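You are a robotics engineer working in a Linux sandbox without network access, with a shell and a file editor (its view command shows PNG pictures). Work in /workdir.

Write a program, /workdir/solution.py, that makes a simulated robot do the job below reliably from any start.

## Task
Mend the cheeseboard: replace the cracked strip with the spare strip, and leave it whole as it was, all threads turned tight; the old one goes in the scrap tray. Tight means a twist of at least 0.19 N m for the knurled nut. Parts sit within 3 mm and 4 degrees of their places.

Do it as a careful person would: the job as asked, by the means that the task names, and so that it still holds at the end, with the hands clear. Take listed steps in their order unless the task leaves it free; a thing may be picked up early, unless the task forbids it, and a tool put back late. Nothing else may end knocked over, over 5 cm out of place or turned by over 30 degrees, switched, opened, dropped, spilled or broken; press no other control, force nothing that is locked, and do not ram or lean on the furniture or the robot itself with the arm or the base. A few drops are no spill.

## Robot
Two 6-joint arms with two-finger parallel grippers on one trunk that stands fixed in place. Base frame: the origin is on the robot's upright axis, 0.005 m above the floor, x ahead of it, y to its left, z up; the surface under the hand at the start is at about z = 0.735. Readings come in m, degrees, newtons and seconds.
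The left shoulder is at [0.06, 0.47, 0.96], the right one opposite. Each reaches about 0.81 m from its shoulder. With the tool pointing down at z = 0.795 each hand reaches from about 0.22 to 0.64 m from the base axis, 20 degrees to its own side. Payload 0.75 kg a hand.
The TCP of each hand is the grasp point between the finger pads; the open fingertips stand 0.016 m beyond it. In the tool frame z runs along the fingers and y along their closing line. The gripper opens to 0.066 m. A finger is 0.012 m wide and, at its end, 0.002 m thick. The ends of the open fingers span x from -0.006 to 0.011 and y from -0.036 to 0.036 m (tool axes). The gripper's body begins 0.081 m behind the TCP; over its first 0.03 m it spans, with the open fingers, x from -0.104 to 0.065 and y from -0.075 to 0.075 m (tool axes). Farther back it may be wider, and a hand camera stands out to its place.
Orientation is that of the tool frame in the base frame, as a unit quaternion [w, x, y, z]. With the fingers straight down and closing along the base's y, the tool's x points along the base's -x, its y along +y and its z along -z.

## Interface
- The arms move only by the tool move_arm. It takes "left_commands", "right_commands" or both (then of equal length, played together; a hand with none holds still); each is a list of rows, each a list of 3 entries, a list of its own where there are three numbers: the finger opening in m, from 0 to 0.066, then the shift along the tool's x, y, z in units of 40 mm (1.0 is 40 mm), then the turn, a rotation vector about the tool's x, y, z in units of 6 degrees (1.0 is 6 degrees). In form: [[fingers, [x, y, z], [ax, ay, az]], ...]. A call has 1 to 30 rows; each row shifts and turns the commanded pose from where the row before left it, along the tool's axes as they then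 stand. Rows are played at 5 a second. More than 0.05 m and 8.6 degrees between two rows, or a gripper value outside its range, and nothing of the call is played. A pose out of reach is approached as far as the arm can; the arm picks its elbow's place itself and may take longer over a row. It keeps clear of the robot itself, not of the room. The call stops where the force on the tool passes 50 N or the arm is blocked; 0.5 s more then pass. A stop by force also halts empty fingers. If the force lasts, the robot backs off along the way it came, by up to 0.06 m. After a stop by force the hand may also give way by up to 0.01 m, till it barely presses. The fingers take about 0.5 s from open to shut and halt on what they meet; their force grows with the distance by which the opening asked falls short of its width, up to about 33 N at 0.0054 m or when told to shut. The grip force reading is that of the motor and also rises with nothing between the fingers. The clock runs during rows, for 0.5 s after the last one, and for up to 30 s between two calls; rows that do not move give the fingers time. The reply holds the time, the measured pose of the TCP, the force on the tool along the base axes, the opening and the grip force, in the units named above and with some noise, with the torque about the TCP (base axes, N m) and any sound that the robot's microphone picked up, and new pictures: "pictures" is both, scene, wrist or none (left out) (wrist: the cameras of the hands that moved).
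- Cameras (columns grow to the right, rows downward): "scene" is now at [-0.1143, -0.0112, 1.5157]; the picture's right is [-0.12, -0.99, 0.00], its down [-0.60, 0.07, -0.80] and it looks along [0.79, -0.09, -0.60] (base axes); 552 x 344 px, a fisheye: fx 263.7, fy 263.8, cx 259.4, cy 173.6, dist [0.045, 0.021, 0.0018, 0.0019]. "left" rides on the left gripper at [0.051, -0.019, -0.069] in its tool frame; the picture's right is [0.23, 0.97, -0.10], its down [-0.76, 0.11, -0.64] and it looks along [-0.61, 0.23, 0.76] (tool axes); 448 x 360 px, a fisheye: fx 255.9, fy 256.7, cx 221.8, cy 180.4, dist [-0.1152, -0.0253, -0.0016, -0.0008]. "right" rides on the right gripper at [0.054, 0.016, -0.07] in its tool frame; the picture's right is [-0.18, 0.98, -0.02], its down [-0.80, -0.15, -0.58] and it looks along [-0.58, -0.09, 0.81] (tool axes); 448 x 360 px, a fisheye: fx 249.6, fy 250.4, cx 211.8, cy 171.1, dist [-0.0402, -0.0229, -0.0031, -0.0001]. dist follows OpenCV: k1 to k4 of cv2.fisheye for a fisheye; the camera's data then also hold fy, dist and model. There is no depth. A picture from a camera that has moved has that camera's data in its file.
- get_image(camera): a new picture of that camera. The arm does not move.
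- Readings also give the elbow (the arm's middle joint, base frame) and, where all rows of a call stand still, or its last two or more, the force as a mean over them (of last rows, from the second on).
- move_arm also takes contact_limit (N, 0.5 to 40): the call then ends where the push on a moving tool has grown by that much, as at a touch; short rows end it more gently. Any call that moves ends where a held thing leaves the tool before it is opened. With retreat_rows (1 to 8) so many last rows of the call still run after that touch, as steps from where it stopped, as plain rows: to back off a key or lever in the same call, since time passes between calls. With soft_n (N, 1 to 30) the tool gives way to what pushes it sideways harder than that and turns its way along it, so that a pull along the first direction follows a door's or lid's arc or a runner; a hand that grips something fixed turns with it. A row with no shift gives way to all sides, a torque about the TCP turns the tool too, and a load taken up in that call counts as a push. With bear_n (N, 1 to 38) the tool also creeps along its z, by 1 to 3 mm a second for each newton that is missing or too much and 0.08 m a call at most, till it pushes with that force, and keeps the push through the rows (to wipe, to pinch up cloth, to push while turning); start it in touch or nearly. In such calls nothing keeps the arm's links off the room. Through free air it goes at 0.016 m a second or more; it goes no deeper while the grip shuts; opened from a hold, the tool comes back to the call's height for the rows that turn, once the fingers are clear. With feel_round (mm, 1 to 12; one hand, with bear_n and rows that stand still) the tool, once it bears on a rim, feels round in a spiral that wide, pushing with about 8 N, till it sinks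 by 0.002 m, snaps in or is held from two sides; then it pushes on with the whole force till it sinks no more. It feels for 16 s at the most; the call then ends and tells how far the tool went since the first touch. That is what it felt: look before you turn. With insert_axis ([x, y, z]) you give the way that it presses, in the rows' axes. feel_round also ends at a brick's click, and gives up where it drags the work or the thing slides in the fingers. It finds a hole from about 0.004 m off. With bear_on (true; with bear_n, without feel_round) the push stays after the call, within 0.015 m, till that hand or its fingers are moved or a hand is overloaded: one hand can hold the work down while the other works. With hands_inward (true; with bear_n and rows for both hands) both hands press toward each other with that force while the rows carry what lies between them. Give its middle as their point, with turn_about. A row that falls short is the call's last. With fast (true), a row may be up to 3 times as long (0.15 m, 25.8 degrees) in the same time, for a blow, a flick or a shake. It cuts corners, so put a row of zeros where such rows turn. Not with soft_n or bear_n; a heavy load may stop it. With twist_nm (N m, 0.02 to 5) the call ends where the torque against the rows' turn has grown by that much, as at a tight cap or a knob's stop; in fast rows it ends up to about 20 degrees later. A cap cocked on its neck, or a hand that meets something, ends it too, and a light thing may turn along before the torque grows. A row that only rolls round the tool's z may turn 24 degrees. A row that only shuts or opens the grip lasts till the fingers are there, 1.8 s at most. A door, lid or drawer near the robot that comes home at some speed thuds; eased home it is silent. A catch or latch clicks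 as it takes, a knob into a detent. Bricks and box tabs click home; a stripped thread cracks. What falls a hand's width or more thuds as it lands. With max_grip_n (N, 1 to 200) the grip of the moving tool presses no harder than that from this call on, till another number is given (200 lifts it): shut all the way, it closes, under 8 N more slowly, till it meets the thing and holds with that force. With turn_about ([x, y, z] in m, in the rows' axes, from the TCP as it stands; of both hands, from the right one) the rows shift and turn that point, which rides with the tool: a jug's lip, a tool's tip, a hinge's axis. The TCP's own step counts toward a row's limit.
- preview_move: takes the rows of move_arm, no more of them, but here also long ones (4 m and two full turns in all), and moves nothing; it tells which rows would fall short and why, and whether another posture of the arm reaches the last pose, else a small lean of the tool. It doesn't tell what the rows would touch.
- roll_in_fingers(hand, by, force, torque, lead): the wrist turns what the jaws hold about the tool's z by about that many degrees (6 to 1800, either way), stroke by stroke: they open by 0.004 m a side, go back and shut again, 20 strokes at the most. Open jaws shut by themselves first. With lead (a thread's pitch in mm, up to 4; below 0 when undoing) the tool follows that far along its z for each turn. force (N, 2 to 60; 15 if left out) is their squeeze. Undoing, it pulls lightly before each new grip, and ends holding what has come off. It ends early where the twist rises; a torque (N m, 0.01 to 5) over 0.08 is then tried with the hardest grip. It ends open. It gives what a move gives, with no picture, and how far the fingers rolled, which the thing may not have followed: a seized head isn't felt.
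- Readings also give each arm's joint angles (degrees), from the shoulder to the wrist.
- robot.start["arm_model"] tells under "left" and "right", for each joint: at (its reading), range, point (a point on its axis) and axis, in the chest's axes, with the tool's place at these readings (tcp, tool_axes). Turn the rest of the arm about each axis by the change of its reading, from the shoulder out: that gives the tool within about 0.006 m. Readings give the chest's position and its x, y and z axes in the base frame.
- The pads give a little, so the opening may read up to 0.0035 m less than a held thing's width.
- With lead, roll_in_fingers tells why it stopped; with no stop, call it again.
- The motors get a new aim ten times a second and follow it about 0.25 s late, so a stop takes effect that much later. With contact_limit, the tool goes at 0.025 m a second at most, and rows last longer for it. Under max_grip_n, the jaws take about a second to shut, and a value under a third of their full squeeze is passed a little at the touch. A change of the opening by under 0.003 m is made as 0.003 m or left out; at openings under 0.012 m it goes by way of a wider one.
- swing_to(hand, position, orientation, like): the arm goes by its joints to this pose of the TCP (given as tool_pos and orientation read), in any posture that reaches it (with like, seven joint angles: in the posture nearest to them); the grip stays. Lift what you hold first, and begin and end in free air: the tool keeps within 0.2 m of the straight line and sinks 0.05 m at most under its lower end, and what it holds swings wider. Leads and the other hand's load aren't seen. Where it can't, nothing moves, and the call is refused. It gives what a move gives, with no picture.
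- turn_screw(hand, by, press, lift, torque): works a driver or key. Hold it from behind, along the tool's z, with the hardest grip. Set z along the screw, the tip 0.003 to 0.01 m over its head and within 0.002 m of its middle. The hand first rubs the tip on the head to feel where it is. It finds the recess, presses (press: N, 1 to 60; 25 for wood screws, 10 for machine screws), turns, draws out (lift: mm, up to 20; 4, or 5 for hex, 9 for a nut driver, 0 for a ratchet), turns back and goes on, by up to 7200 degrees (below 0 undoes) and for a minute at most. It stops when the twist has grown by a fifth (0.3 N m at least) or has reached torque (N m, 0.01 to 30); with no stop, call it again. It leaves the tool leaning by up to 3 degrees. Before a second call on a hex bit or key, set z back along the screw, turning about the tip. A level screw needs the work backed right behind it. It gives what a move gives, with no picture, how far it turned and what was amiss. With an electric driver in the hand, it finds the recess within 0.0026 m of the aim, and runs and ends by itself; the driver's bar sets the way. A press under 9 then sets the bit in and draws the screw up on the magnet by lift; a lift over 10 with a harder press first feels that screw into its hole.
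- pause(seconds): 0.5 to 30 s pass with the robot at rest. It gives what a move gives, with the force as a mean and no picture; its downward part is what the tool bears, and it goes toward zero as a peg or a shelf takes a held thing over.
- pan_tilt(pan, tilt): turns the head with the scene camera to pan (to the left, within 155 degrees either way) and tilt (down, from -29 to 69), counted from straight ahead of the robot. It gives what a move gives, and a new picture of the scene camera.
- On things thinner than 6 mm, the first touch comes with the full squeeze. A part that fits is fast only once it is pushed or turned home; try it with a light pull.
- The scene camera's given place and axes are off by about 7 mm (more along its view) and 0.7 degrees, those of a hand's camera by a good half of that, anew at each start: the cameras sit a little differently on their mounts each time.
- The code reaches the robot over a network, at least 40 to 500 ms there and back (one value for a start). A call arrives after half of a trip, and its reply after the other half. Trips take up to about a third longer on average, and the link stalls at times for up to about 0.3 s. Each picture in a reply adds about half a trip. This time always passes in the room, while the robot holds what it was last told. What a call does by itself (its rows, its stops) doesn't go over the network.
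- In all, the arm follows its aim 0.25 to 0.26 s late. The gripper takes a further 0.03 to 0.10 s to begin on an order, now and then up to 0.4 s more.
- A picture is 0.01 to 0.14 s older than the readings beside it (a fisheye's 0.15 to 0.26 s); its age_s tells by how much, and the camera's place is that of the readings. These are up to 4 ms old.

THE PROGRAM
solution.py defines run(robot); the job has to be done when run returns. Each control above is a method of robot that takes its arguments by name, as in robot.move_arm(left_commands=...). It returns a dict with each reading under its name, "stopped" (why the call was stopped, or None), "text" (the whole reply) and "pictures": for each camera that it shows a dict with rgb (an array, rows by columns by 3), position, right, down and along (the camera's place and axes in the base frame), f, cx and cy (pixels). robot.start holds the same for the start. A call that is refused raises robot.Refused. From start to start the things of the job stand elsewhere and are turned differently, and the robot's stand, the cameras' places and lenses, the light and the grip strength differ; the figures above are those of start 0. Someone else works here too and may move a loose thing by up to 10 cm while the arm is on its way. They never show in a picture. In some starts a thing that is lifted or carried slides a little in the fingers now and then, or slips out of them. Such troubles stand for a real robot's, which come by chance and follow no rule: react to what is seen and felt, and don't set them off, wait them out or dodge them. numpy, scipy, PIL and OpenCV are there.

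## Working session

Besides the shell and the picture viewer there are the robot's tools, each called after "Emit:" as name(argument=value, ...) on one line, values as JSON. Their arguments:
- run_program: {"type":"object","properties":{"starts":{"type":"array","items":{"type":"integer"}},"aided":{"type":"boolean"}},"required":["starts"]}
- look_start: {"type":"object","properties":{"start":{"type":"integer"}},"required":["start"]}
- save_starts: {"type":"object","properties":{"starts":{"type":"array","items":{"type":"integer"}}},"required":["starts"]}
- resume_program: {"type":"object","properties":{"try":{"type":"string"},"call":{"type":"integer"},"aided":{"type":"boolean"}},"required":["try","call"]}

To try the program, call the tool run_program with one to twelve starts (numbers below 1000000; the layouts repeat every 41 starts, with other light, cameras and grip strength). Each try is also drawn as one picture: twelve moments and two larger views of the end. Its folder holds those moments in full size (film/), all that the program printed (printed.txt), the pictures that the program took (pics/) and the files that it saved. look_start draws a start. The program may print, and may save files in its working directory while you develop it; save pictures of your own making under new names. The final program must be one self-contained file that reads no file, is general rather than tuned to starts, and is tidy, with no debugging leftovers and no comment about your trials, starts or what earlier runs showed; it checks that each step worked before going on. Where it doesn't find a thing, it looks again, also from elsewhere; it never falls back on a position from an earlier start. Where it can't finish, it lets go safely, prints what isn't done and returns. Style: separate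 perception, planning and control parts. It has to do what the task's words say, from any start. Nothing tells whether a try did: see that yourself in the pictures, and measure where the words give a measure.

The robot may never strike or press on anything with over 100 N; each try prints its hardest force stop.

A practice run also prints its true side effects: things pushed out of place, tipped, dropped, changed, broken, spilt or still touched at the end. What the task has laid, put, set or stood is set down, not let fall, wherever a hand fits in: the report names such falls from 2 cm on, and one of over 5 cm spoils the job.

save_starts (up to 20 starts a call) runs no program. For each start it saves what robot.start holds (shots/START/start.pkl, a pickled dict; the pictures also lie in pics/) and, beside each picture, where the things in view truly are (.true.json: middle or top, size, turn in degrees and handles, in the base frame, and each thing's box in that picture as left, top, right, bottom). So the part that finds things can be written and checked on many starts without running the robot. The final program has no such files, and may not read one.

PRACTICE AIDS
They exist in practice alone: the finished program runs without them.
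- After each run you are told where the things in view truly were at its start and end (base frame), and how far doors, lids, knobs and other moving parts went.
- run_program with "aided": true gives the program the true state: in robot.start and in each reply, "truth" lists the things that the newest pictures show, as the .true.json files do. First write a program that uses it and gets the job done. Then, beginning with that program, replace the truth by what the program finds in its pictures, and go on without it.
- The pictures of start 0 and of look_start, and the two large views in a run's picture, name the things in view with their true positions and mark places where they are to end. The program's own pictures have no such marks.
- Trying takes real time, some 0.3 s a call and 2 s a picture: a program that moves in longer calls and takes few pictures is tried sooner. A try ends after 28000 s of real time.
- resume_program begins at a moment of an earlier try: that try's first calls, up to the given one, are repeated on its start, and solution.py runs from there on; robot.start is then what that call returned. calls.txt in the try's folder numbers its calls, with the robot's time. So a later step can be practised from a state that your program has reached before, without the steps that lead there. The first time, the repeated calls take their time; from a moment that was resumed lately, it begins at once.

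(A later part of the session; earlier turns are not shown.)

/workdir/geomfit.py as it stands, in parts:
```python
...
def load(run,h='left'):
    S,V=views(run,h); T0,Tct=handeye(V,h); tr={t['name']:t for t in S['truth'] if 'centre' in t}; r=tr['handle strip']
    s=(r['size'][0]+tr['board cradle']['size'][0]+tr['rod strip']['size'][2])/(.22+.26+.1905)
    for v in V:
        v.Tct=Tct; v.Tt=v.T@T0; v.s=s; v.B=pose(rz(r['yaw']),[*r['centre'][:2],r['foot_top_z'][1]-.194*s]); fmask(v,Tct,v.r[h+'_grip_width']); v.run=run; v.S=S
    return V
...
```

```bash
cd /workdir && cat src/x_run.py; cat mock.py; cat mockall.sh; cat lg.py; cat src/x_e7.py
```

```text
from e_job import *
import pickle, traceback, copy, base64, zlib, time
np.set_printoptions(precision=2,suppress=True,linewidth=220)
CHECK=None
OUT=[]
def say(*a): OUT.append(' '.join(f'{x:.2f}' if isinstance(x,float) else str(x) for x in a))
def v6(T): return np.r_[T[:3,3]*1000,rotvec(T)/DEG]
class Rec:
    def __init__(s,robot):
        s._r=robot; s.start=robot.start; s.Refused=robot.Refused; s.log=[('start',{},robot.start)]; s.base=0
    @property
    def n(s): return s.base+len(s.log)-1
    def __getattr__(s,n):
        def f(**k):
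            r=getattr(s._r,n)(**k); s.log.append((n,k,r))
            if r.get('stopped'): say('   STOP',s.n,r['stopped'])
            ex=[l for l in r['text'].split('\n') if not l.startswith(('left_','right_','chest','head','clock','taken','left joints allow','right joints allow'))]
            if any(ex): say('   TEXT',s.n,ex)
            return r
        return f
def overlay(W,pic,k=2):
    im=cv2.resize(pic.rgb[...,::-1],None,fx=k,fy=k,interpolation=cv2.INTER_CUBIC)
    o=W.outline(pic,list(W.things)) if W.things else {}
    for j,(n,rows) in enumerate(o.items()):
        if len(rows):
            for u in W.drawn(pic,{n:rows})[1]: cv2.circle(im,tuple(int(round(a*16)) for a in (u+.5)*k-.5),16,[(0,255,0),(255,255,0),(255,0,255),(0,255,255)][j%4],-1,cv2.LINE_AA,4)
    return im
TN={'cradle':'board cradle','board':'rod strip','cracked':'cracked strip','spare':'spare strip','maple':'maple board strip','handle':'handle strip','near nut':'knurled nut','far nut':'knurled nut','mat':'repair parts board','tray':'scrap tray'}
def true_of(W,r,name):
    c=[t for t in r.get('truth') or [] if t['name']==TN[name] and 'centre' in t]
    p=W.pose(name)[:3,3]
    return min(c,key=lambda t:np.linalg.norm(p-t['centre'])) if c else None
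def note(self,*a):
    r=self.reply; s=self.side; say(self.robot.n,*a,'| F',r[s+'_wrist_force'],r[s+'_ft_torque'],'w',round(r[s+'_grip_width']*1000,1))
Hand.note=note
_look=Hand.look
def look(self,*a,**k):
    p=_look(self,*a,**k); W=self.world; n=self.robot.n
    say(n,'t',round(self.reply['clock']),'look',' '.join(f'{k[:6]}:{t.seen}/{t.match:.2f}' for k,t in W.things.items() if t.seen),'| hold %s'%v6(inverse(grip_pose(0,0,0))@self.hold) if self.held else '')
    ex=[]
    for k in W.things:
        t=true_of(W,self.reply,k)
        if t and k in HEIGHT:
            d=(apply(W.pose(k),(0,0,-HEIGHT[k]*W.scale/2))-t['centre'])/MM
            if np.abs(d).max()>4 or t['tilt']>1 or k==self.held: ex.append(f"{k} d{d.round()} tilt{t['tilt']} yaw{t['yaw']}")
    if ex: say('      truth',*ex)
    cv2.imwrite(f'o{n:03d}.jpg',overlay(W,p)); return p
Hand.look=look
def state(J):
    W=J.world
    return dict(W={k:v for k,v in W.__dict__.items() if k not in('things','links')},things={k:{a:b for a,b in t.__dict__.items() if a!='solids'} for k,t in W.things.items()},
      arms=[{k:v for k,v in a.__dict__.items() if k not in('robot','world','links','reply')} for a in (J.left,J.right)],J={k:v for k,v in J.__dict__.items() if k not in('robot','world','left','right')},n=J.robot.n)
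def restore(J,S):
    W=J.world; W.__dict__.update(S['W']); J.__dict__.update(S['J']); J.robot.base=S['n']
    for k,d in S['things'].items(): W.things[k]=Thing(k,d['parent'],d['anchor'],d['local']); W.things[k].__dict__.update(d)
    for a,d in zip((J.left,J.right),S['arms']): a.__dict__.update(d)
def truth_find(self):
    W=self.world; r=self.robot.pan_tilt(pan=10,tilt=50)
    tr={t['name']:t for t in self.robot.start['truth']+r['truth'] if 'centre' in t}
    W.assume('scale',[tr['handle strip']['size'][0]/.22],[.01]); W.assume('bench',[tr['board cradle']['foot_top_z'][0]],[.003])
    for n in('cradle','mat','tray','spare'):
        t=tr[TN[n]]; W.put(n,'bench',shift(*t['centre'][:2])@turn(z=t['yaw']*DEG),spread(3,.5*(n=='spare'),.2*(n=='spare'),1),(0,0,(MAT_TOP+HEIGHT['spare'])*(n=='spare')))
    W.put('board','cradle',np.eye(4),spread(.3,.2,.05,.1))
    for n in('cracked','maple','handle','near nut','far nut'): W.put(n,'board',np.eye(4),spread(.2,.5 if 'nut' in n else .2,0,.1),SEAT[n])
if not hasattr(Job,'find_things'): Job.find_things=truth_find
def experiment(J,i): return False
def run(robot):
    R=Rec(robot); J=Job(R); first=0; checks={}
    try:
        if CHECK:
            first,S=pickle.loads(zlib.decompress(base64.b64decode(CHECK))); restore(J,S)
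        for i,(f,*a) in enumerate(J.steps()):
            if i<first: continue
            checks[i]=pickle.dumps((i,state(J))); say('=== step',i,f.__name__,*a,'call',R.n,'t',R.log[-1][2].get('clock'))
            if experiment(J,i): break
            f(*a)
        print('end',R.n)
    except Exception: say(traceback.format_exc()); print('step',i,traceback.format_exc().split('\n')[-2])
    finally:
        pickle.dump(R.log,open('log.pkl','wb')); pickle.dump(checks,open('checks.pkl','wb')); open('out.txt','w').write('\n'.join(OUT)+'\n')
"""kinematic dry run: reach and planning on all layouts"""
import sys; sys.path.insert(0,'src')
import x_run
from x_run import *
from truth import things
class Fake:
    Refused=Exception
    def __init__(s,k):
        s.start=pickle.load(open(f'shots/{k}/start.pkl','rb')); T=things(k)
        names={t['name']:t for t in T if 'centre' in t}
        if 'repair parts board' not in names:
            sp=names['spare strip']; y=sp['yaw']*DEG; sc=sp['size'][0]/.22
            T.append(dict(name='repair parts board',centre=[sp['centre'][0]+.09*sc*np.sin(y),sp['centre'][1]-.09*sc*np.cos(y),0],yaw=sp['yaw']))
        if 'board cradle' not in names:
            r=names['rod strip']; T.append(dict(name='board cradle',centre=r['centre'],yaw=r['yaw'],foot_top_z=[r['foot_top_z'][0]-.014]))
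        s.start['truth']=T; s.T={a:read_pose(s.start,a) for a in('left','right')}; s.r=dict(s.start); s.r['text']=''
    def pan_tilt(s,**k): return s.r
    def move_arm(s,**k):
        for a in s.T:
            for f,d,w in k.get(a+'_commands',[]):
                s.T[a]=s.T[a]@pose(rot(np.array(w)*6*DEG),np.array(d)*.04); s.r['clock']+=.2
                s.r[a+'_grip_width']=max(f,.0225)
            x,y,z,w=Rotation.from_matrix(s.T[a][:3,:3]).as_quat(); s.r[a+'_orientation']=[w,x,y,z]; s.r[a+'_tool_pos']=s.T[a][:3,3].copy()
        s.r['clock']+=.8
        return s.r
Arm.lead=lambda s,q,w:np.zeros(6)
Hand.picture=lambda s:None
Hand.look=lambda s,*a,**k:None
Hand.locate=lambda s,*a,**k:None
World.fit_fingers=lambda s,p:1
def thr(s,name):
    p=s.pose; s.move(shift(z=.013)@p); t=s.rise_of(name)-.013<THREAD*s.world.scale
    s.move(p if t else shift(z=.008)@p); return t
Hand.is_threaded=thr
Hand.lower=lambda s,gap:s.move(shift(z=-gap)@s.pose)
import c_plan
_r=c_plan.roomiest
def rr(world,name,options,ground,enough):
    rest,grips=_r(world,name,options,ground,enough)
    c=clearance(apply(rest,np.vstack([part_points(world,name)]+[apply(g,hand_points()) for g in grips.values()])),obstacles(world,(name,ground)))
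    if len(options)>30 or c<.01: INFO.append(f'{name[:2]}({rest[0,3]:.2f},{rest[1,3]:.2f}){c*1000:.0f}')
    return rest,grips
c_plan.roomiest=rr
for k in map(int,sys.argv[1:]):
    INFO=[]; R=Rec(Fake(k)); J=Job(R); t=time.time()
    try:
        for i,(f,*a) in enumerate(J.steps()): f(*a)
        res='ok'
    except Trouble as e: res=f'FAIL {f.__name__} {a} {e} '+' '.join(f'{x.name}:{x.lineno}' for x in traceback.extract_tb(e.__traceback__)[2:])
    print(k,res,round(R._r.r['clock']),R.n,[(round(v[0]/DEG),round((v[1][-1]-v[1][0])/DEG)) for v in J.strokes.values()],*INFO,flush=True)
export OMP_NUM_THREADS=1; python3 mock.py $(seq 0 19) > v/m1.txt 2>&1 & python3 mock.py $(seq 20 39) > v/m2.txt 2>&1; wait; cat v/m1.txt v/m2.txt > v/m.txt; grep -c ' ok ' v/m.txt; grep -v ' ok ' v/m.txt
import sys,pickle,numpy as np
sys.path.insert(0,'src')
from a_geo import *
np.set_printoptions(precision=1,suppress=True,linewidth=220)
d,a,b=sys.argv[1],int(sys.argv[2]),int(sys.argv[3]); names=sys.argv[4:]
log=pickle.load(open(f'runs/{d}/log.pkl','rb'))
import re
base=int(re.search(r'call (\d+)',open(f'runs/{d}/out.txt').readline()).group(1))
for n in range(a,min(b+1,base+len(log))):
    f,k,r=log[n-base]; s='right' if 'right_commands' in k else 'left'; T=read_pose(r,s)
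    rows=k.get(s+'_commands',[])
    print(n,s[0],len(rows),T[:3,3]*1000,'tilt %.1f'%(np.degrees(np.arccos(-T[2,2]))),'F',r[s+'_wrist_force'],r[s+'_ft_torque'],'w',round(r[s+'_grip_width']*1000,1),*[(t['centre'],t['yaw'],t['tilt']) for t in r.get('truth',[]) if any(x in t['name'] for x in names) and 'centre' in t and r.get('pictures')])
def experiment(J,i):
    if i<1: return False
    W=J.world; L=J.left
    def st(tag,name):
        r=L.reply; t=true_of(W,r,name); b=true_of(W,r,'handle'); c=true_of(W,r,'cradle')
        F=np.array(r['left_wrist_force']); tq=np.array(r['left_ft_torque'])+np.cross(L.pose[:3,3]-W.pose(name)[:3,3],F)
        say(f"{tag}: {tq[2]:.2f} n{(t['yaw']-b['yaw']+180)%360-180:.0f} b{b['yaw']:.0f} h{heading(inverse(G(0))@L.pose)/DEG/-np.cos(tilt):.0f}")
    for name in('near nut','far nut'):
        tilt,az=plan_strokes(W,'left',name); a0=az[len(az)//2]; say('\n',name,tilt/DEG,len(az))
        G=lambda a,z=0:L.nut_grip(name,a0+a*DEG,tilt,z)
        Q=lambda aa:[W.joints_for('left',G(a)) for a in aa]
        L.fingers=OPEN; L.travel(G(-48,.025)); L.jostled(); L.look(); L.move(G(-48),step=.008); L.settle(G(-48),.7*MM); L.look()
        L.move(G(-24),G(0)); L.shut_on(name); L.track(Q(range(6,49,6)),0); st('ccw',name)
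        for step,tw in((6,.15),(6,.25),(3,.25),(6,.1)):
            L.track(Q(range(48-step,-53,-step)),0,twist_nm=tw); st(f'\ncw step{step} tw{tw}',name)
            a=heading(inverse(seat_of(W,name))@L.pose)-a0; a=wrap(a)/DEG
            L.track(Q(np.linspace(a,48,14)[1:]),0); st('ccw',name)
        L.track(Q(range(42,-19,-6)),0); st('cw',name)
        L.grip(OPEN); L.track(Q(range(-12,49,6))); L.shut_on(name)
        for a in range(42,-49,-6):
            L.move(G(a),learn=0); st(a-66,name)
        L.grip(OPEN); st('open',name); L.lift(.03); W.loosen('cradle',spread(5,0,0,4)); L.look()
    return True
```

```bash
cd /workdir && cat truth.py mont.py; ls shots/1 shots/1/pics runs/017_start1 | head -80; ls runs/017_start1/pics | head; head -c 6000 runs/017_start1/out.txt
```

```text
import json,glob
def things(s):
    T={}
    for c in ('scene','left','right'):
        for t in json.load(open(f'shots/{s}/pics/000_{c}.true.json'))['things']:
            k=(t['name'],tuple(t.get('centre',t.get('top'))))
            T[k]=t
    return list(T.values())
if __name__=='__main__':
  import sys
  for s in range(int(sys.argv[1]),int(sys.argv[2])):
    T=things(s)
    st=sorted([t for t in T if 'strip' in t['name'] and 'spare' not in t['name']],key=lambda t:t['foot_top_z'][0])
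    g=lambda n:[t for t in T if t['name']==n and 'centre' in t]
    r=st[0]
    print(s,r['centre'][:2],r['yaw'],r['size'],r['foot_top_z'],' '.join(f"{t['name'][:4]}{t['size'][2]*1000:.0f}" + ('' if abs(t['yaw']-r['yaw'])<3 else '*') for t in st[1:]),'top',st[-1]['foot_top_z'][1])
    import numpy as np
    n=g('knurled nut')
    print('    nuts',[(t['size'],t['foot_top_z'],t['yaw']) for t in n], round(float(np.linalg.norm(np.array(n[0]['centre'])-n[-1]['centre'])),4))
    print('    ',*[(k[:5],g(k)[0]['centre'],g(k)[0]['yaw']) for k in ('spare strip','scrap tray','repair parts board') if g(k)], g('repair parts board')[0]['size'], g('repair parts board')[0]['foot_top_z'],set(t['name'] for t in T if 'strip' not in t['name'])-{'knurled nut','scrap tray','repair parts board','board cradle'})
import sys, cv2, numpy as np
def mont(ims, cols, scale=1.0):
    ims=[cv2.resize(i,None,fx=scale,fy=scale,interpolation=cv2.INTER_CUBIC if scale>1 else cv2.INTER_AREA) for i in ims]
    h=max(i.shape[0] for i in ims); w=max(i.shape[1] for i in ims)
    rows=(len(ims)+cols-1)//cols
    o=np.zeros((rows*h,cols*w,3),np.uint8)
    for k,i in enumerate(ims):
        o[k//cols*h:k//cols*h+i.shape[0],k%cols*w:k%cols*w+i.shape[1]]=i
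    return o
if __name__=='__main__':
    out,cols,scale=sys.argv[1],int(sys.argv[2]),float(sys.argv[3])
    cv2.imwrite(out,mont([cv2.imread(f) for f in sys.argv[4:]],cols,scale))
runs/017_start1:
calls.txt
checks.pkl
film
film.png
log.pkl
o006.jpg
o008.jpg
o011.jpg
o019.jpg
o027.jpg
o035.jpg
o044.jpg
o052.jpg
o060.jpg
o068.jpg
o078.jpg
o085.jpg
o089.jpg
o096.jpg
o103.jpg
o110.jpg
o116.jpg
o122.jpg
o129.jpg
o135.jpg
o142.jpg
o149.jpg
o155.jpg
o161.jpg
o168.jpg
o175.jpg
o184.jpg
o195.jpg
o197.jpg
o199.jpg
o203.jpg
o205.jpg
o212.jpg
o214.jpg
o216.jpg
o220.jpg
o222.jpg
o229.jpg
o231.jpg
o233.jpg
o240.jpg
o242.jpg
o250.jpg
o253.jpg
o255.jpg
o261.jpg
o264.jpg
o266.jpg
o273.jpg
o276.jpg
o278.jpg
o280.jpg
o283.jpg
o285.jpg
o288.jpg
o290.jpg
o292.jpg
o294.jpg
o296.jpg
o302.jpg
o304.jpg
o306.jpg
o309.jpg
o312.jpg
o314.jpg
o317.jpg
o319.jpg
o321.jpg
o323.jpg
o325.jpg
o327.jpg
o333.jpg
o335.jpg
o337.jpg
000_left.json
000_left.png
000_right.json
000_right.png
000_scene.json
000_scene.png
001_scene.json
001_scene.png
003_right.json
003_right.png
=== step 0 survey call 0 t 0.00
6 t 13 look cradle:132/1.00 mat:116/0.98 tray:18/1.00 spare:167/0.96 handle:70/1.00 near n:50/0.92 far nu:50/0.96 
8 t 17 look cradle:112/0.94 mat:72/0.97 tray:24/0.79 handle:69/0.96 far nu:47/0.96 
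=== step 1 remove_nut near nut call 8 t 16.60
11 t 29 look cradle:75/1.00 mat:88/0.97 tray:4/0.50 spare:111/1.00 board:38/0.97 cracke:122/0.96 maple:121/0.98 handle:155/0.98 near n:52/0.88 
      truth spare d[4. 0. 0.] tilt0 yaw-83.0
19 t 58 look cradle:78/0.99 mat:84/0.98 spare:110/1.00 board:43/0.95 cracke:125/0.96 maple:114/0.94 handle:124/0.99 near n:52/0.87 
      truth spare d[4. 0. 0.] tilt0 yaw-83.0
27 t 86 look cradle:79/0.99 mat:86/0.99 spare:169/0.98 board:94/0.72 cracke:130/0.98 maple:117/0.94 handle:125/0.97 near n:52/0.77 
      truth spare d[4. 0. 0.] tilt0 yaw-83.0
35 t 113 look cradle:76/1.00 mat:85/0.96 spare:110/1.00 board:42/0.98 cracke:127/0.98 maple:115/0.95 handle:131/0.98 near n:52/0.87 
      truth spare d[5. 0. 0.] tilt0 yaw-83.0
44 t 143 look cradle:76/1.00 mat:85/0.99 spare:110/0.99 board:44/0.98 cracke:129/0.96 maple:117/0.95 handle:129/0.98 near n:52/0.83 
      truth spare d[5. 0. 0.] tilt0 yaw-83.0
52 t 171 look cradle:76/1.00 mat:85/0.98 spare:167/1.00 board:44/0.98 cracke:130/0.97 maple:117/0.95 handle:131/0.99 near n:52/0.83 
      truth spare d[5. 0. 0.] tilt0 yaw-83.0
60 t 198 look cradle:77/0.99 mat:87/0.97 spare:169/1.00 board:44/0.98 cracke:130/0.95 maple:117/0.95 handle:130/0.98 near n:52/0.83 
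      truth spare d[5. 0. 0.] tilt0 yaw-83.0
68 t 225 look cradle:76/1.00 mat:85/0.96 spare:110/1.00 board:43/0.98 cracke:129/0.97 maple:117/0.97 handle:132/1.00 near n:52/0.75 
      truth spare d[5. 0. 0.] tilt0 yaw-83.0
75 pull 8.00 rise 7.87 gain 8.12 hand 7.28 | F [0.2, -0.2, -5.0] [-0.18, -0.11, 0.01] w 22.60
=== step 2 park near nut call 76 t 244.60
78 t 250 look mat:25/1.00 spare:40/0.75 near n:32/0.81 | hold [  1.11   2.65   8.17   0.23  -0.09 -29.88]
      truth spare d[ 6. -1.  1.] tilt0 yaw-83.0 near nut d[ 6. -2.  1.] tilt2 yaw21.0
85 t 260 look mat:31/0.94 spare:40/0.70 near n:52/0.94 
      truth spare d[ 5. -1.  1.] tilt0 yaw-83.0 near nut d[ 6. -2.  1.] tilt0 yaw21.0
=== step 3 remove_nut far nut call 85 t 259.80
89 t 277 look cradle:43/0.88 mat:22/1.00 tray:62/1.00 board:40/0.90 cracke:82/0.99 maple:78/0.97 handle:134/0.97 far nu:52/0.90 
      truth spare d[ 5. -1.  1.] tilt0 yaw-83.0 maple d[ 4. -2.  0.] tilt0 yaw-83.0 handle d[ 4. -2.  0.] tilt0 yaw-83.0 near nut d[ 7. -2.  1.] tilt0 yaw21.0
96 t 298 look cradle:35/0.94 mat:11/0.91 tray:65/1.00 board:77/0.68 cracke:67/0.99 maple:64/0.97 handle:92/0.88 far nu:52/0.96 
      truth spare d[ 6. -1.  1.] tilt0 yaw-83.0 cracked d[ 4. -1. -0.] tilt0 yaw-83.0 maple d[ 4. -1.  0.] tilt0 yaw-83.0 handle d[ 4. -1.  0.] tilt0 yaw-83.0 near nut d[ 7. -2.  1.] tilt0 yaw21.0
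103 t 316 look cradle:35/0.89 mat:12/0.92 tray:65/1.00 board:29/0.90 cracke:67/0.99 maple:65/0.98 handle:94/0.93 far nu:52/0.94 
      truth spare d[ 6. -1.  1.] tilt0 yaw-83.0 cracked d[ 4. -1. -0.] tilt0 yaw-83.0 maple d[ 4. -1.  0.] tilt0 yaw-83.0 handle d[ 4. -1.  0.] tilt0 yaw-83.0 near nut d[ 7. -2.  1.] tilt0 yaw21.0
110 t 335 look cradle:35/0.91 mat:12/0.92 tray:65/1.00 board:30/0.93 cracke:67/1.00 maple:65/0.97 handle:94/0.93 far nu:52/0.96 
      truth spare d[ 6. -1.  1.] tilt0 yaw-83.0 maple d[ 4. -2.  0.] tilt0 yaw-83.0 handle d[ 4. -2.  0.] tilt0 yaw-83.0 near nut d[ 7. -2.  1.] tilt0 yaw21.0 far nut d[ 4. -1.  1.] tilt0 yaw96.0
116 t 352 look cradle:35/0.91 mat:13/1.00 tray:68/1.00 board:29/0.97 cracke:66/0.98 maple:63/0.98 handle:94/0.93 far nu:52/0.96 
      truth spare d[ 6. -1.  1.] tilt0 yaw-83.0 maple d[ 4. -1.  0.] tilt0 yaw-83.0 handle d[ 4. -2.  0.] tilt0 yaw-83.0 near nut d[ 7. -2.  1.] tilt0 yaw21.0 far nut d[ 4. -1.  1.] tilt0 yaw-82.0
122 t 371 look cradle:35/0.97 mat:12/1.00 tray:66/1.00 board:30/0.97 cracke:67/1.00 maple:65/0.97 handle:94/0.93 far nu:52/0.94 
      truth spare d[ 6. -1.  1.] tilt0 yaw-83.0 maple d[ 4. -0. -0.] tilt0 yaw-83.0 handle d[ 4. -0.  0.] tilt0 yaw-83.0 near nut d[ 7. -2.  1.] tilt0 yaw21.0 far nut d[ 4. -1.  1.] tilt0 yaw99.0
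129 t 389 look cradle:35/0.91 mat:13/0.92 tray:68/1.00 board:31/0.97 cracke:67/1.00 maple:65/1.00 handle:96/0.96 far nu:52/0.96 
      truth spare d[ 6. -1.  1.] tilt0 yaw-83.0 cracked d[ 4. -0. -0.] tilt0 yaw-83.0 maple d[ 4. -0. -0.] tilt0 yaw-83.0 handle d[ 5. -1.  0.] tilt0 yaw-83.0 near nut d[ 7. -2.  1.] tilt0 yaw21.0 far nut d[ 5. -1.  1.] tilt0 yaw-81.0
135 t 406 look cradle:35/0.89 mat:13/1.00 tray:67/1.00 board:31/0.97 cracke:67/1.00 maple:65/0.98 handle:98/0.96 far nu:52/0.94 
      truth spare d[ 6. -1.  0.] tilt0 yaw-83.0 maple d[ 4. -1. -0.] tilt0 yaw-83.0 handle d[ 4. -1.  0.] tilt0 yaw-83.0 near nut d[ 7. -2.  1.] tilt0 yaw21.0 far nut d[ 5. -1.  1.] tilt0 yaw98.0
142 t 425 look cradle:35/0.89 mat:13/1.00 tray:66/1.00 board:28/0.96 cracke:66/1.00 maple:63/1.00 handle:96/0.94 far nu:52/0.94 
      truth spare d[ 6. -1.  0.] tilt0 yaw-83.0 maple d[ 4. -0. -0.] tilt0 yaw-83.0 handle d[ 4. -1.  0.] tilt0 yaw-83.0 near nut d[ 7. -2.  1.] tilt0 yaw21.0 far nut d[ 4. -1.  1.] tilt0 yaw-81.0
149 t 443 look cradle:35/0.97 mat:12/1.00 tray:68/1.00 board:30/0.93 cracke:67/0.97 maple:64/0.94 handle:97/0.96 far nu:52/0.92 
      truth spare d[ 6. -1.  0.] tilt0 yaw-83.0 handle d[ 4. -2.  0.] tilt0 yaw-83.0 near nut d[ 7. -2.  1.] tilt0 yaw21.0 far nut d[ 4. -1.  0.] tilt0 yaw100.0
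155 t 460 look cradle:35/0.91 mat:13/1.00 tray:67/1.00 board:30/0.97 cracke:66/0.98 maple:63/0.95 handle:95/0.96 far nu:52/0.85 
      truth spare d[ 6. -1.  0.] tilt0 yaw-83.0 handle d[ 4. -2.  0.] tilt0 yaw-83.0 near nut d[ 7. -2.  1.] tilt0 yaw21.0 far nut d[ 4. -1.  1.] tilt0 yaw-79.0
161 t 478 look cradle:35/0.91 mat:14/1.00 tray:68/1.00 board:28/0.96 cracke:66/0.98 maple:63/0.95 handle:97/0.95 far nu:52/0.88 
      truth spare d[ 6. -1.  0.] tilt0 yaw-83.0 near nut d[ 7. -2.  1.] tilt0 yaw21.0
168 t 497 look cradle:36/0.94 mat:14/0.93 tray:6
```

View /workdir/start0/pics/000_scene.png

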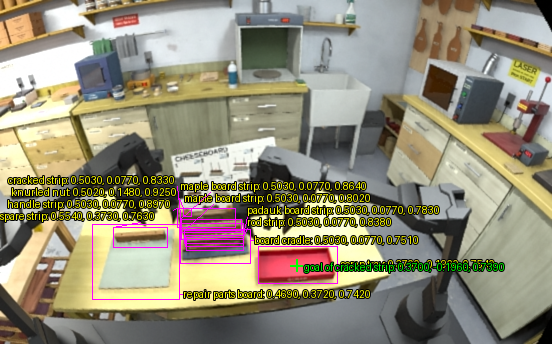

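```bash
cd /workdir && python3 mont.py v/a.png 3 1 runs/017_start{1,2,3,4,5,6,8,9}/pics/001_scene.png runs/017_start1/pics/000_left.png; cat runs/017_start1/pics/001_scene.json; cat shots/1/pics/000_scene.true.json | head -c 3000; ls shots/1/ shots/1/pics
```

```text
{"position": [-0.1258, 0.014, 1.4961], "right": [0.1711, -0.9853, 0.0], "down": [-0.7534, -0.1308, -0.6444], "along": [0.6349, 0.1102, -0.7647], "f": 277.8, "cx": 269.8, "cy": 173.8, "fy": 277.9, "dist": [0.036, 0.0387, 0.0004, 0.0021], "model": "fisheye", "age_s": 0.189}{"time_s": 0.0, "things": [{"name": "rod strip", "centre": [0.4, 0.103, 0.836], "size": [0.209, 0.021, 0.181], "yaw": -83.0, "tilt": 0, "foot_top_z": [0.745, 0.926], "box": [215, 284, 281, 294]}, {"name": "padauk board strip", "centre": [0.4, 0.103, 0.78], "size": [0.209, 0.021, 0.013], "yaw": -83.0, "tilt": 0, "foot_top_z": [0.774, 0.787], "box": [215, 281, 281, 289]}, {"name": "maple board strip", "centre": [0.4, 0.103, 0.799], "size": [0.209, 0.021, 0.025], "yaw": -83.0, "tilt": 0, "foot_top_z": [0.787, 0.812], "box": [213, 277, 281, 287]}, {"name": "spare strip", "centre": [0.421, 0.403, 0.759], "size": [0.209, 0.021, 0.038], "yaw": -83.0, "tilt": 0, "foot_top_z": [0.74, 0.778], "box": [133, 265, 195, 284]}, {"name": "maple board strip", "centre": [0.4, 0.103, 0.862], "size": [0.209, 0.021, 0.025], "yaw": -83.0, "tilt": 0, "foot_top_z": [0.85, 0.874], "box": [210, 264, 281, 275]}, {"name": "handle strip", "centre": [0.4, 0.103, 0.895], "size": [0.209, 0.021, 0.042], "yaw": -83.0, "tilt": 0, "foot_top_z": [0.874, 0.916], "box": [207, 250, 282, 270]}, {"name": "knurled nut", "centre": [0.392, 0.174, 0.923], "size": [0.024, 0.024, 0.014], "yaw": -83.0, "tilt": 0, "foot_top_z": [0.916, 0.93], "box": [215, 250, 224, 259]}, {"name": "knurled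 nut", "centre": [0.409, 0.032, 0.923], "size": [0.024, 0.024, 0.014], "yaw": -83.0, "tilt": 0, "foot_top_z": [0.916, 0.93], "box": [266, 249, 275, 257]}, {"name": "cracked strip", "centre": [0.4, 0.103, 0.831], "size": [0.209, 0.021, 0.038], "yaw": -83.0, "tilt": 0, "foot_top_z": [0.812, 0.85], "box": [212, 270, 281, 283]}, {"name": "scrap tray", "top": [0.498, -0.176, 0.736], "size": [0.247, 0.105], "yaw": -93.0}, {"name": "board cradle", "centre": [0.4, 0.103, 0.748], "size": [0.247, 0.11, 0.032], "yaw": -83.0, "tilt": 0, "foot_top_z": [0.732, 0.764], "box": [208, 272, 288, 308]}, {"name": "repair parts board", "centre": [0.336, 0.393, 0.739], "size": [0.266, 0.266, 0.014], "yaw": -83.0, "tilt": 0, "foot_top_z": [0.732, 0.746], "box": [108, 260, 208, 339]}, {"name": "scrap tray", "centre": [0.498, -0.176, 0.751], "size": [0.257, 0.114, 0.038], "yaw": -93.0, "tilt": 0, "foot_top_z": [0.732, 0.77], "box": [293, 247, 372, 286]}, {"name": "leaflet", "centre": [0.684, 0.176, 0.864], "size": [0.42, 0.193, 0.265], "yaw": -89.0, "tilt": 0, "foot_top_z": [0.732, 0.997], "box": [181, 169, 292, 250]}]}shots/1/:
pics
start.pkl

shots/1/pics:
000_left.json
000_left.png
000_left.true.json
000_right.json
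000_right.png
000_right.true.json
000_scene.json
000_scene.png
000_scene.true.json
```

View /workdir/v/a.png

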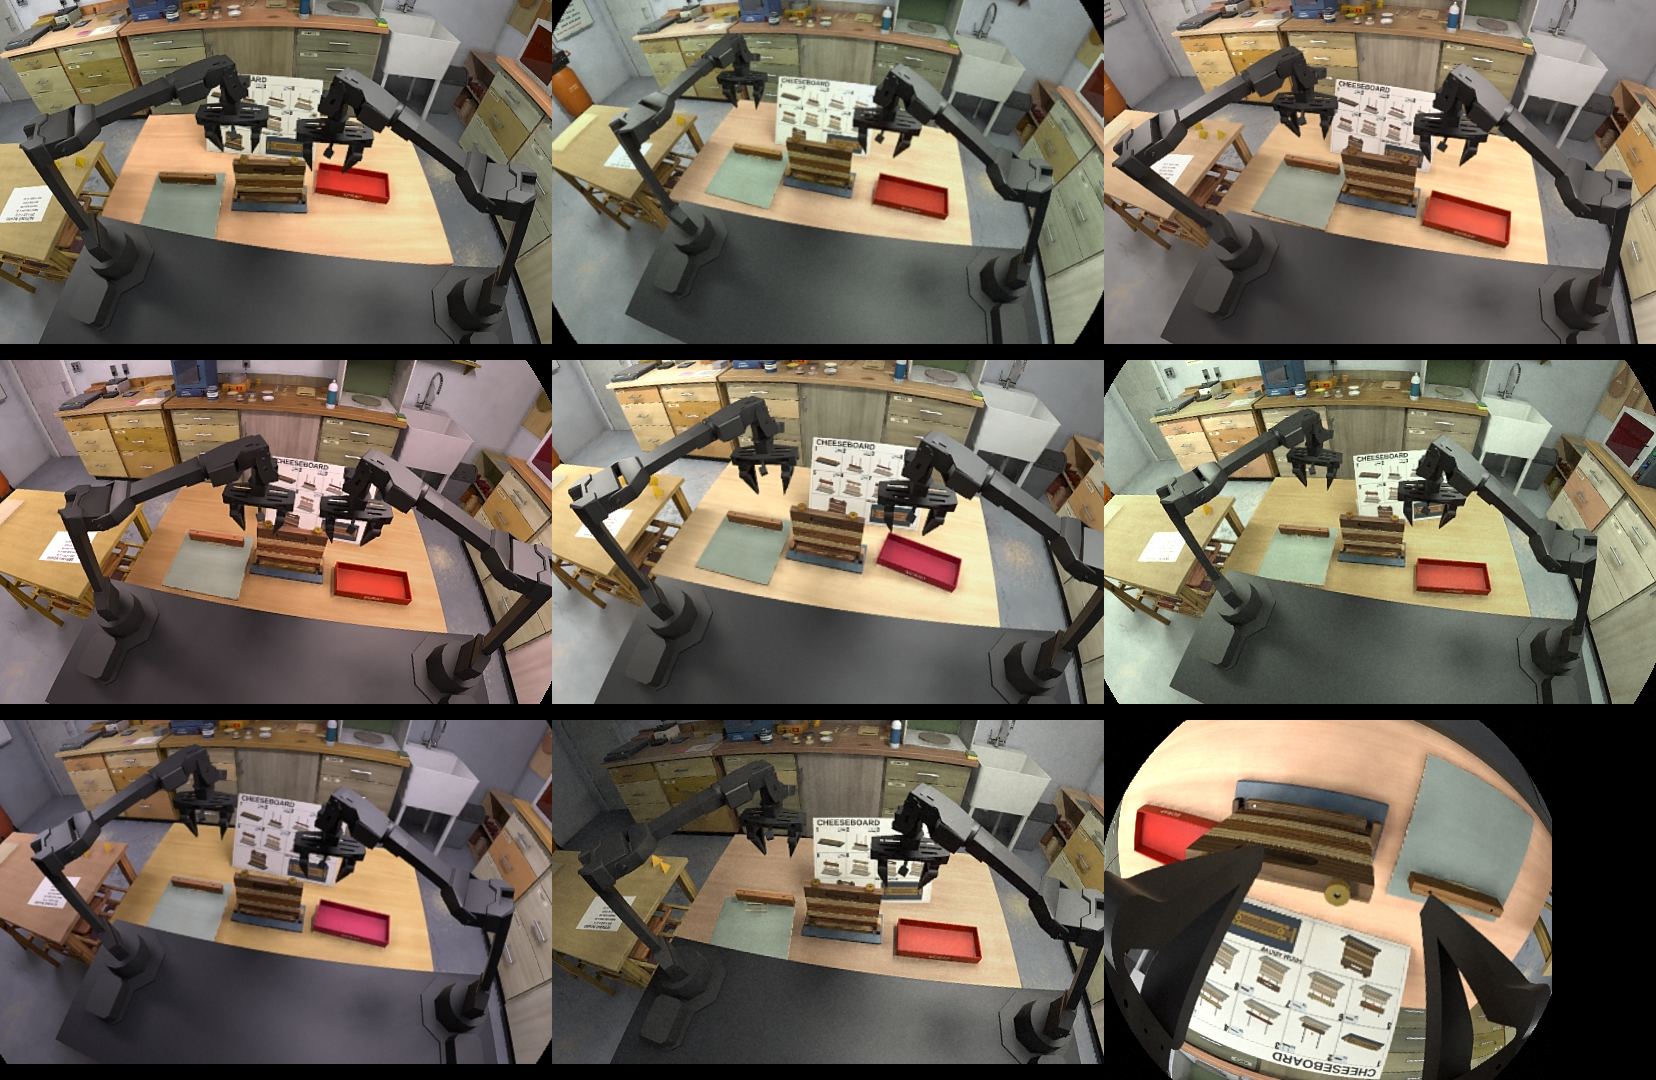

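```bash
cd /workdir && for s in 1 4; do grep -v -E 'look|truth|TEXT' runs/020_start$s/out.txt | tr '\n' '|' | sed 's/||/\n/g' | cut -c1-900; echo; done; grep -E '===|STOP|TEXT' runs/017_start5/out.txt | cut -c1-300; grep -E '===' runs/017_start1/out.txt | awk '{print $4,$5,$NF}' | tr '\n' ';'
```

```text
=== step 0 survey call 0 t 0.00|=== step 1 remove_nut near nut call 8 t 16.70
 near nut 0.00 56|ccw: -0.05 n48 b-83 h48|   STOP 16 stopped in row 14 (left hand): the torque grew by the amount asked; the commanded pose is now the measured one
cw step6 tw0.15: -0.21 n-25 b-83 h-28|ccw: -0.02 n52 b-83 h49|   STOP 18 stopped in row 16 (left hand): the torque grew by the amount asked; the commanded pose is now the measured one
cw step6 tw0.25: -0.18 n-34 b-83 h-37|ccw: -0.08 n51 b-83 h49|   STOP 20 stopped in row 30 (left hand): the torque grew by the amount asked; the commanded pose is now the measured one
cw step3 tw0.25: -0.15 n-34 b-83 h-38|ccw: -0.09 n51 b-83 h49|   STOP 22 stopped in row 12 (left hand): the torque grew by the amount asked; the commanded pose is now the measured one
cw step6 tw0.1: -0.10 n-17 b-83 h-19|ccw: -0.09 n51 b-83 h49|cw: 0.14 n-13 b-84 h-17|-24: 0.25 n-16 b-83 h43|-30: 0.28 n-21 b-83 h37|-36: 0.25 n-25 b-84 h31|-42: 0.32 n-30 b-84 h25|-48: 0.35 n-34 b-84 h20|-54: 0.41 n-39 b-84 h14|-60: 0.38 n-42 b-84 h8|-66: 0.25 n-43 b-84 h1|-72: 0.19 n-43 b-84 h-5|-78: 0.11 n-43 b-84 h-12|-84: 0.21 n-43 b-84 h-17|-90: 0.41 n-43 b-84 h-22|-96: 0.35 n-44 b-84 h-29|-102: 0.21 n-44 b-84 h-35|-108: 0.10 n-44 b-84 h-41|-114: 0.20 n-44 b-84 h-47|open: 0.04 n-44 b-84 h-48
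 far nut -8.00 30|ccw: -0.03 n45 b-83 h48|   STOP 54 stopped in row 15 (left hand): the torque grew by the amount asked; the commanded pose is now the measured one
cw step6 tw0.15: -0.11 n-35 b-84 h-32|ccw: -0.02 n38 b-83 h48
cw step6 tw0.25: 0.34 n-44 b-84 h-46|ccw: -0.04 n36 b-83 h48|   STOP 58 stopped in row 25 (left hand): the torque grew by the amount asked; the commanded pose is now the measured one
cw step3 tw0.25: -0.12 n-31 b-84 h-23|ccw: -0.03 n39 b-83 h48|   STOP 60 stopped in row 10 (left hand): the torque grew by the amount asked; the commanded pose is now the measured one
cw step6 tw0.1: -0.13 n-14 b-84 h-5|ccw: -0.04 n38 b-83 h48|cw: 0.22 n-25 b-84 h-17|-24: 0.23 n-27 b-83 h43|-30: 0.26 n-30 b-84 h37|-36: 0.36 n-35 b-84 h31|-42: 0.40 n-39 b-84 h26|-48: 0.33 n-42 b-84 h20|-54: 0.28 n-43 b-84 h13|-60: 0.19 n-43 b-84 h7|-66: 0.13 n-43 b-84 h1|-72: 0.26 n-43 b-84 h-5|-78: 0.43 n-43 b-84 h-10|-84: 0.33 n-44 b-84 h-16|-90: 0.15 n-44 b-84 h-23|-96: 0.07 n-45 b-84 h-29|-102: 0.19 n-45 b-84 h-35|-108: 0.35 n-45 b-84 h-40|-114: 0.34 n-45 b-84 h-46|open: 0.02 n-45 b-84 h-48|

=== step 0 survey call 0 t 0.00|=== step 1 remove_nut near nut call 8 t 15.90
 near nut 0.00 56|ccw: -0.12 n48 b-90 h48|   STOP 20 stopped in row 10 (left hand): the torque grew by the amount asked; the commanded pose is now the measured one
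cw step6 tw0.15: -0.14 n-4 b-90 h-5|ccw: -0.06 n49 b-90 h49|   STOP 22 stopped in row 14 (left hand): the torque grew by the amount asked; the commanded pose is now the measured one
cw step6 tw0.25: -0.25 n-18 b-90 h-21|ccw: -0.04 n52 b-90 h49
cw step3 tw0.25: 0.46 n-34 b-90 h-48|ccw: -0.11 n50 b-90 h49|   STOP 27 stopped in row 9 (left hand): the torque grew by the amount asked; the commanded pose is now the measured one
cw step6 tw0.1: -0.13 n3 b-90 h2|ccw: -0.11 n49 b-90 h48|cw: 0.31 n-14 b-90 h-16|-24: 0.37 n-15 b-90 h43|-30: 0.37 n-19 b-90 h38|-36: 0.43 n-24 b-90 h32|-42: 0.54 n-28 b-90 h26|-48: 0.46 n-31 b-90 h20|-54: 0.45 n-32 b-90 h14|-60: 0.32 n-32 b-90 h8|-66: 0.17 n-32 b-90 h1|-72: 0.31 n-32 b-90 h-4|-78: 0.52 n-33 b-90 h-10|-84: 0.44 n-33 b-90 h-16|-90: 0.36 n-33 b-90 h-22|-96: 0.28 n-33 b-90 h-29|-102: 0.33 n-33 b-90 h-35|-108: 0.49 n-34 b-90 h-40|-114: 0.43 n-34 b-90 h-46|open: 0.03 n-34 b-90 h-46
 far nut -40.00 18|ccw: -0.20 n47 b-90 h46|   STOP 60 stopped in row 13 (left hand): the torque grew by the amount asked; the commanded pose is now the measured one
cw step6 tw0.15: -0.33 n-26 b-90 h-22|ccw: -0.30 n41 b-90 h46|   STOP 62 stopped in row 14 (left hand): the torque grew by the amount asked; the commanded pose is now the measured one
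cw step6 tw0.25: -0.34 n-34 b-90 h-27|ccw: -0.26 n39 b-90 h47|   STOP 64 stopped in row 27 (left hand): the torque grew by the amount asked; the commanded pose is now the measured one
cw step3 tw0.25: -0.20 n-34 b-90 h-27|ccw: -0.26 n39 b-90 h47|   STOP 66 stopped in row 7 (left hand): the torque grew by the amount asked; the commanded pose is now the measured one
cw step6 tw0.1: -0.11 n0 b-90 h9|ccw: -0.19 n39 b-90 h46|cw: 0.46 n-26 b-90 h-17|-24: 0.61 n-27 b-90 h42|-30: 0.61 n-31 b-90 h37|-36: 0.62 n-35 b-90 h32|-42: 0.61 n-38 b-90 h26|-48: 0.50 n-38 b-90 h20|-54: 0.36 n-38 b-90 h13|-60: 0.17 n-38 b-90 h7|-66: 0.35 n-39 b-90 h1|-72: 0.44 n-39 b-90 h-4|-78: 0.44 n-39 b-90 h-10|-84: 0.44 n-40 b-90 h-16|-90: 0.28 n-40 b-90 h-22|-96: 0.45 n-40 b-90 h-28|-102: 0.64 n-40 b-90 h-33|-108: 0.59 n-41 b-90 h-39|-114: 0.56 n-41 b-90 h-44|open: -0.01 n-41 b-90 h-44|

=== step 0 survey call 0 t 0.00
=== step 1 remove_nut near nut call 8 t 13.40
=== step 2 park near nut call 75 t 224.60
   STOP 76 stopped in row 18 (left hand): the held thing left the tool; the commanded pose is now the measured one
   TEXT 76 ['heard: thud', 'stopped in row 18 (left hand): the held thing left the tool; the commanded pose is now the measured one']
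survey call 0.00;remove_nut near 16.60;park near 244.60;remove_nut far 259.80;park far 528.90;remove_strip handle 550.20;park handle 568.80;remove_strip maple 585.10;park maple 604.00;remove_strip cracked 620.40;relay cracked 647.80;scrap cracked 670.00;fetch spare 714.70;fit_strip spare 726.50;fetch maple 763.90;fit_strip maple 781.50;fetch handle 817.60;fit_strip handle 835.30;fetch near 870.10;start_nut near 888.30;tighten near 926.30;fetch far 1100.10;start_nut far 1118.60;tighten far 1157.80;
```

```bash
cd /workdir && cat > v/mv.py <<'E'
import pickle,sys,numpy as np
for d in sys.argv[1:]:
    log=pickle.load(open(f'runs/{d}/log.pkl','rb')); last={}
    for n,(f,k,r) in enumerate(log):
        for t in r.get('truth') or []:
            if 'centre' in t and t['name'] in('scrap tray','board cradle','repair parts board','spare strip','leaflet'):
                c=np.array(t['centre'])
                if t['name'] in last and np.linalg.norm(c-last[t['name']])>.006 and abs(c[2]-last[t['name']][2])<.002 and c[2]<.8: print(d,n,t['name'],last[t['name']],c)
                last[t['name']]=c
E
python3 v/mv.py 017_start{1,2,3,4,5,6,8,9}; for s in 2 3 4 6 8 9; do echo $s; grep -E 'hold' runs/017_start$s/out.txt | sed 's/look.*hold//' | awk '{printf "%s:%s,%s ", $1, $5, $7}' | cut -c1-700; echo; done
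```

```text
017_start9 307 board cradle [0.373 0.087 0.76 ] [0.377 0.08  0.76 ]
2
79:1.47,6.37 186:0.42,5.59 201:-0.01,-0.1 203:0.03,-0.01 218:-0.,0.36 220:0.04,15.03 238:0.66,15.27 240:0.92,15.29 259:28.92,19.11 261:28.86,18.73 278:0.34,18.8 280:0.58,19.67 283:0.81,19.67 285:1.03,19.64 287:1.24,19.63 289:1.38,19.61 291:1.43,19.61 293:0.92,19.76 309:0.26,16.34 311:0.43,15.82 314:0.64,15.74 316:0.9,15.58 318:1.,16.39 333:0.23,14.14 335:0.36,14.1 338:0.53,14.18 340:0.62,14.25 342:0.83,14.32 344:1.02,14.35 360:4.17,6.68 362:4.12,6.7 364:4.11,6.75 366:4.12,6.77 368:4.08,6.81 371:4.19,6.86 435:6.96,7.58 438:6.78,7.58 440:6.72,7.64 442:6.69,7.66 444:6.7,7.67 446:6.7,7.71 449:6.69,7.74 

3
78:1.38,7.81 164:0.73,6.33 181:-0.34,-0.32 183:-0.38,-0.33 199:-0.02,0.15 201:-0.1,0.21 220:0.92,14.7 222:1.,14.79 239:26.74,17.88 241:26.58,17.64 259:1.59,17.63 261:1.83,17.49 264:1.88,17.57 266:1.99,17.46 268:1.84,17.47 270:1.97,17.45 272:2.13,17.37 274:1.81,17.39 290:0.43,16.58 292:0.45,16.67 295:0.1,16.82 297:-0.15,-0.07 299:-0.15,-0.05 301:-0.14,-0.05 303:-0.14,-0.17 319:0.54,12.91 321:0.55,12.78 324:0.69,12.7 326:0.82,12.7 328:0.82,12.69 330:0.81,12.69 332:0.72,12.65 348:3.77,7.95 350:3.7,8.11 352:3.71,8.12 354:3.69,8.16 356:3.65,8.19 358:3.67,8.16 361:3.71,8.22 430:1.42,5.95 433:1.11,6.26 435:1.06,6.34 437:1.03,6.33 439:0.98,6.4 441:0.96,6.52 444:1.09,6.26 

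4
77:0.97,7.43 

6
79:0.41,7.07 165:0.74,7.1 185:-0.17,0.3 187:-0.16,0.28 203:-0.04,0.74 205:-0.06,0.69 223:0.28,18.91 225:1.29,18.87 244:28.34,18.43 246:28.12,18.09 263:-0.03,0.31 265:0.02,0.13 268:0.04,0.27 270:0.05,0.31 272:0.06,0.32 274:0.08,0.3 276:0.05,0.32 291:0.08,15.58 293:0.35,15.76 296:0.61,15.57 298:0.77,15.48 300:0.74,15.43 302:-0.23,0.35 317:-0.17,-0.49 319:-0.17,-0.61 322:-0.16,-0.49 324:-0.17,-0.46 326:-0.17,-0.44 328:-0.17,-0.45 330:-0.2,-0.33 346:4.15,6.91 348:3.95,7.1 350:3.86,7.17 352:3.82,7.2 354:3.78,7.23 356:3.76,7.27 358:3.75,7.28 360:3.76,7.33 362:3.61,7.64 365:3.63,7.86 426:10.46,6.99 429:10.57,7.31 431:10.58,7.39 433:10.57,7.41 435:10.54,7.46 437:10.54,7.5 439:10.51,7.34 442:10.3,7.3

8
86:0.7,5.13 160:1.06,7.33 176:-0.15,-0.02 178:-0.15,-0.08 194:0.03,0.05 196:0.01,-0.01 215:0.01,0.41 217:1.12,20.92 236:28.66,19.05 238:28.37,18.79 258:0.11,0.12 260:0.11,0.01 263:0.09,-0.04 265:0.08,-0.01 267:0.01,15.32 269:0.04,-0.01 285:0.1,0.16 287:0.08,0.04 290:0.16,16.73 292:0.31,16.8 294:0.65,16.81 296:0.57,16.92 298:0.78,16.89 300:0.83,16.95 302:0.98,16.87 304:0.4,14.72 322:-0.1,-0.13 324:0.35,13.65 327:0.59,13.41 329:0.83,13.39 331:1.06,13.37 333:1.28,13.34 335:1.37,13.38 337:2.39,13.5 352:4.36,6.96 354:4.44,6.88 356:4.44,6.86 358:4.46,6.84 360:4.44,6.86 362:4.49,6.76 365:4.57,6.83 403:-0.1,7.47 406:-0.35,7.55 408:-0.46,7.64 410:-0.42,7.6 412:-0.5,7.67 414:-0.55,7.73 416:-0.53,7.74 

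9
68:1.11,6.47 191:4.41,6.2 211:-0.1,-0.22 213:-0.03,-0.23 230:-0.05,-0.16 232:-0.1,-0.3 251:0.87,16.99 253:1.64,13.75 271:27.7,18.6 273:27.37,18.45 291:0.33,16.7 293:0.41,15.63 296:0.63,15.54 298:0.83,15.59 300:0.8,15.53 302:0.88,15.56 304:0.95,15.51 306:1.14,16.24 324:0.27,15.58 326:-0.06,0.15 329:-0.03,0.06 331:-0.02,0.01 333:-0.02,-0.08 335:0.01,-0.24 337:0.02,-0.25 340:0.05,-0.36 342:0.07,-0.51 344:0.08,-0.54 346:0.1,-0.5 349:0.09,-0.5 351:0.09,-0.47 353:0.08,-0.41 355:0.09,-0.39 357:0.08,-0.39 360:0.06,-0.44 362:0.06,-0.45 364:0.06,-0.49 367:0.06,-0.5 369:0.05,-0.51 371:0.05,-0.49 373:0.04,-0.49 375:0.03,-0.49 378:0.04,-0.63 380:0.04,-0.59 382:0.03,-0.63 384:0.02,-0.63 386:0.,-0.67 
```

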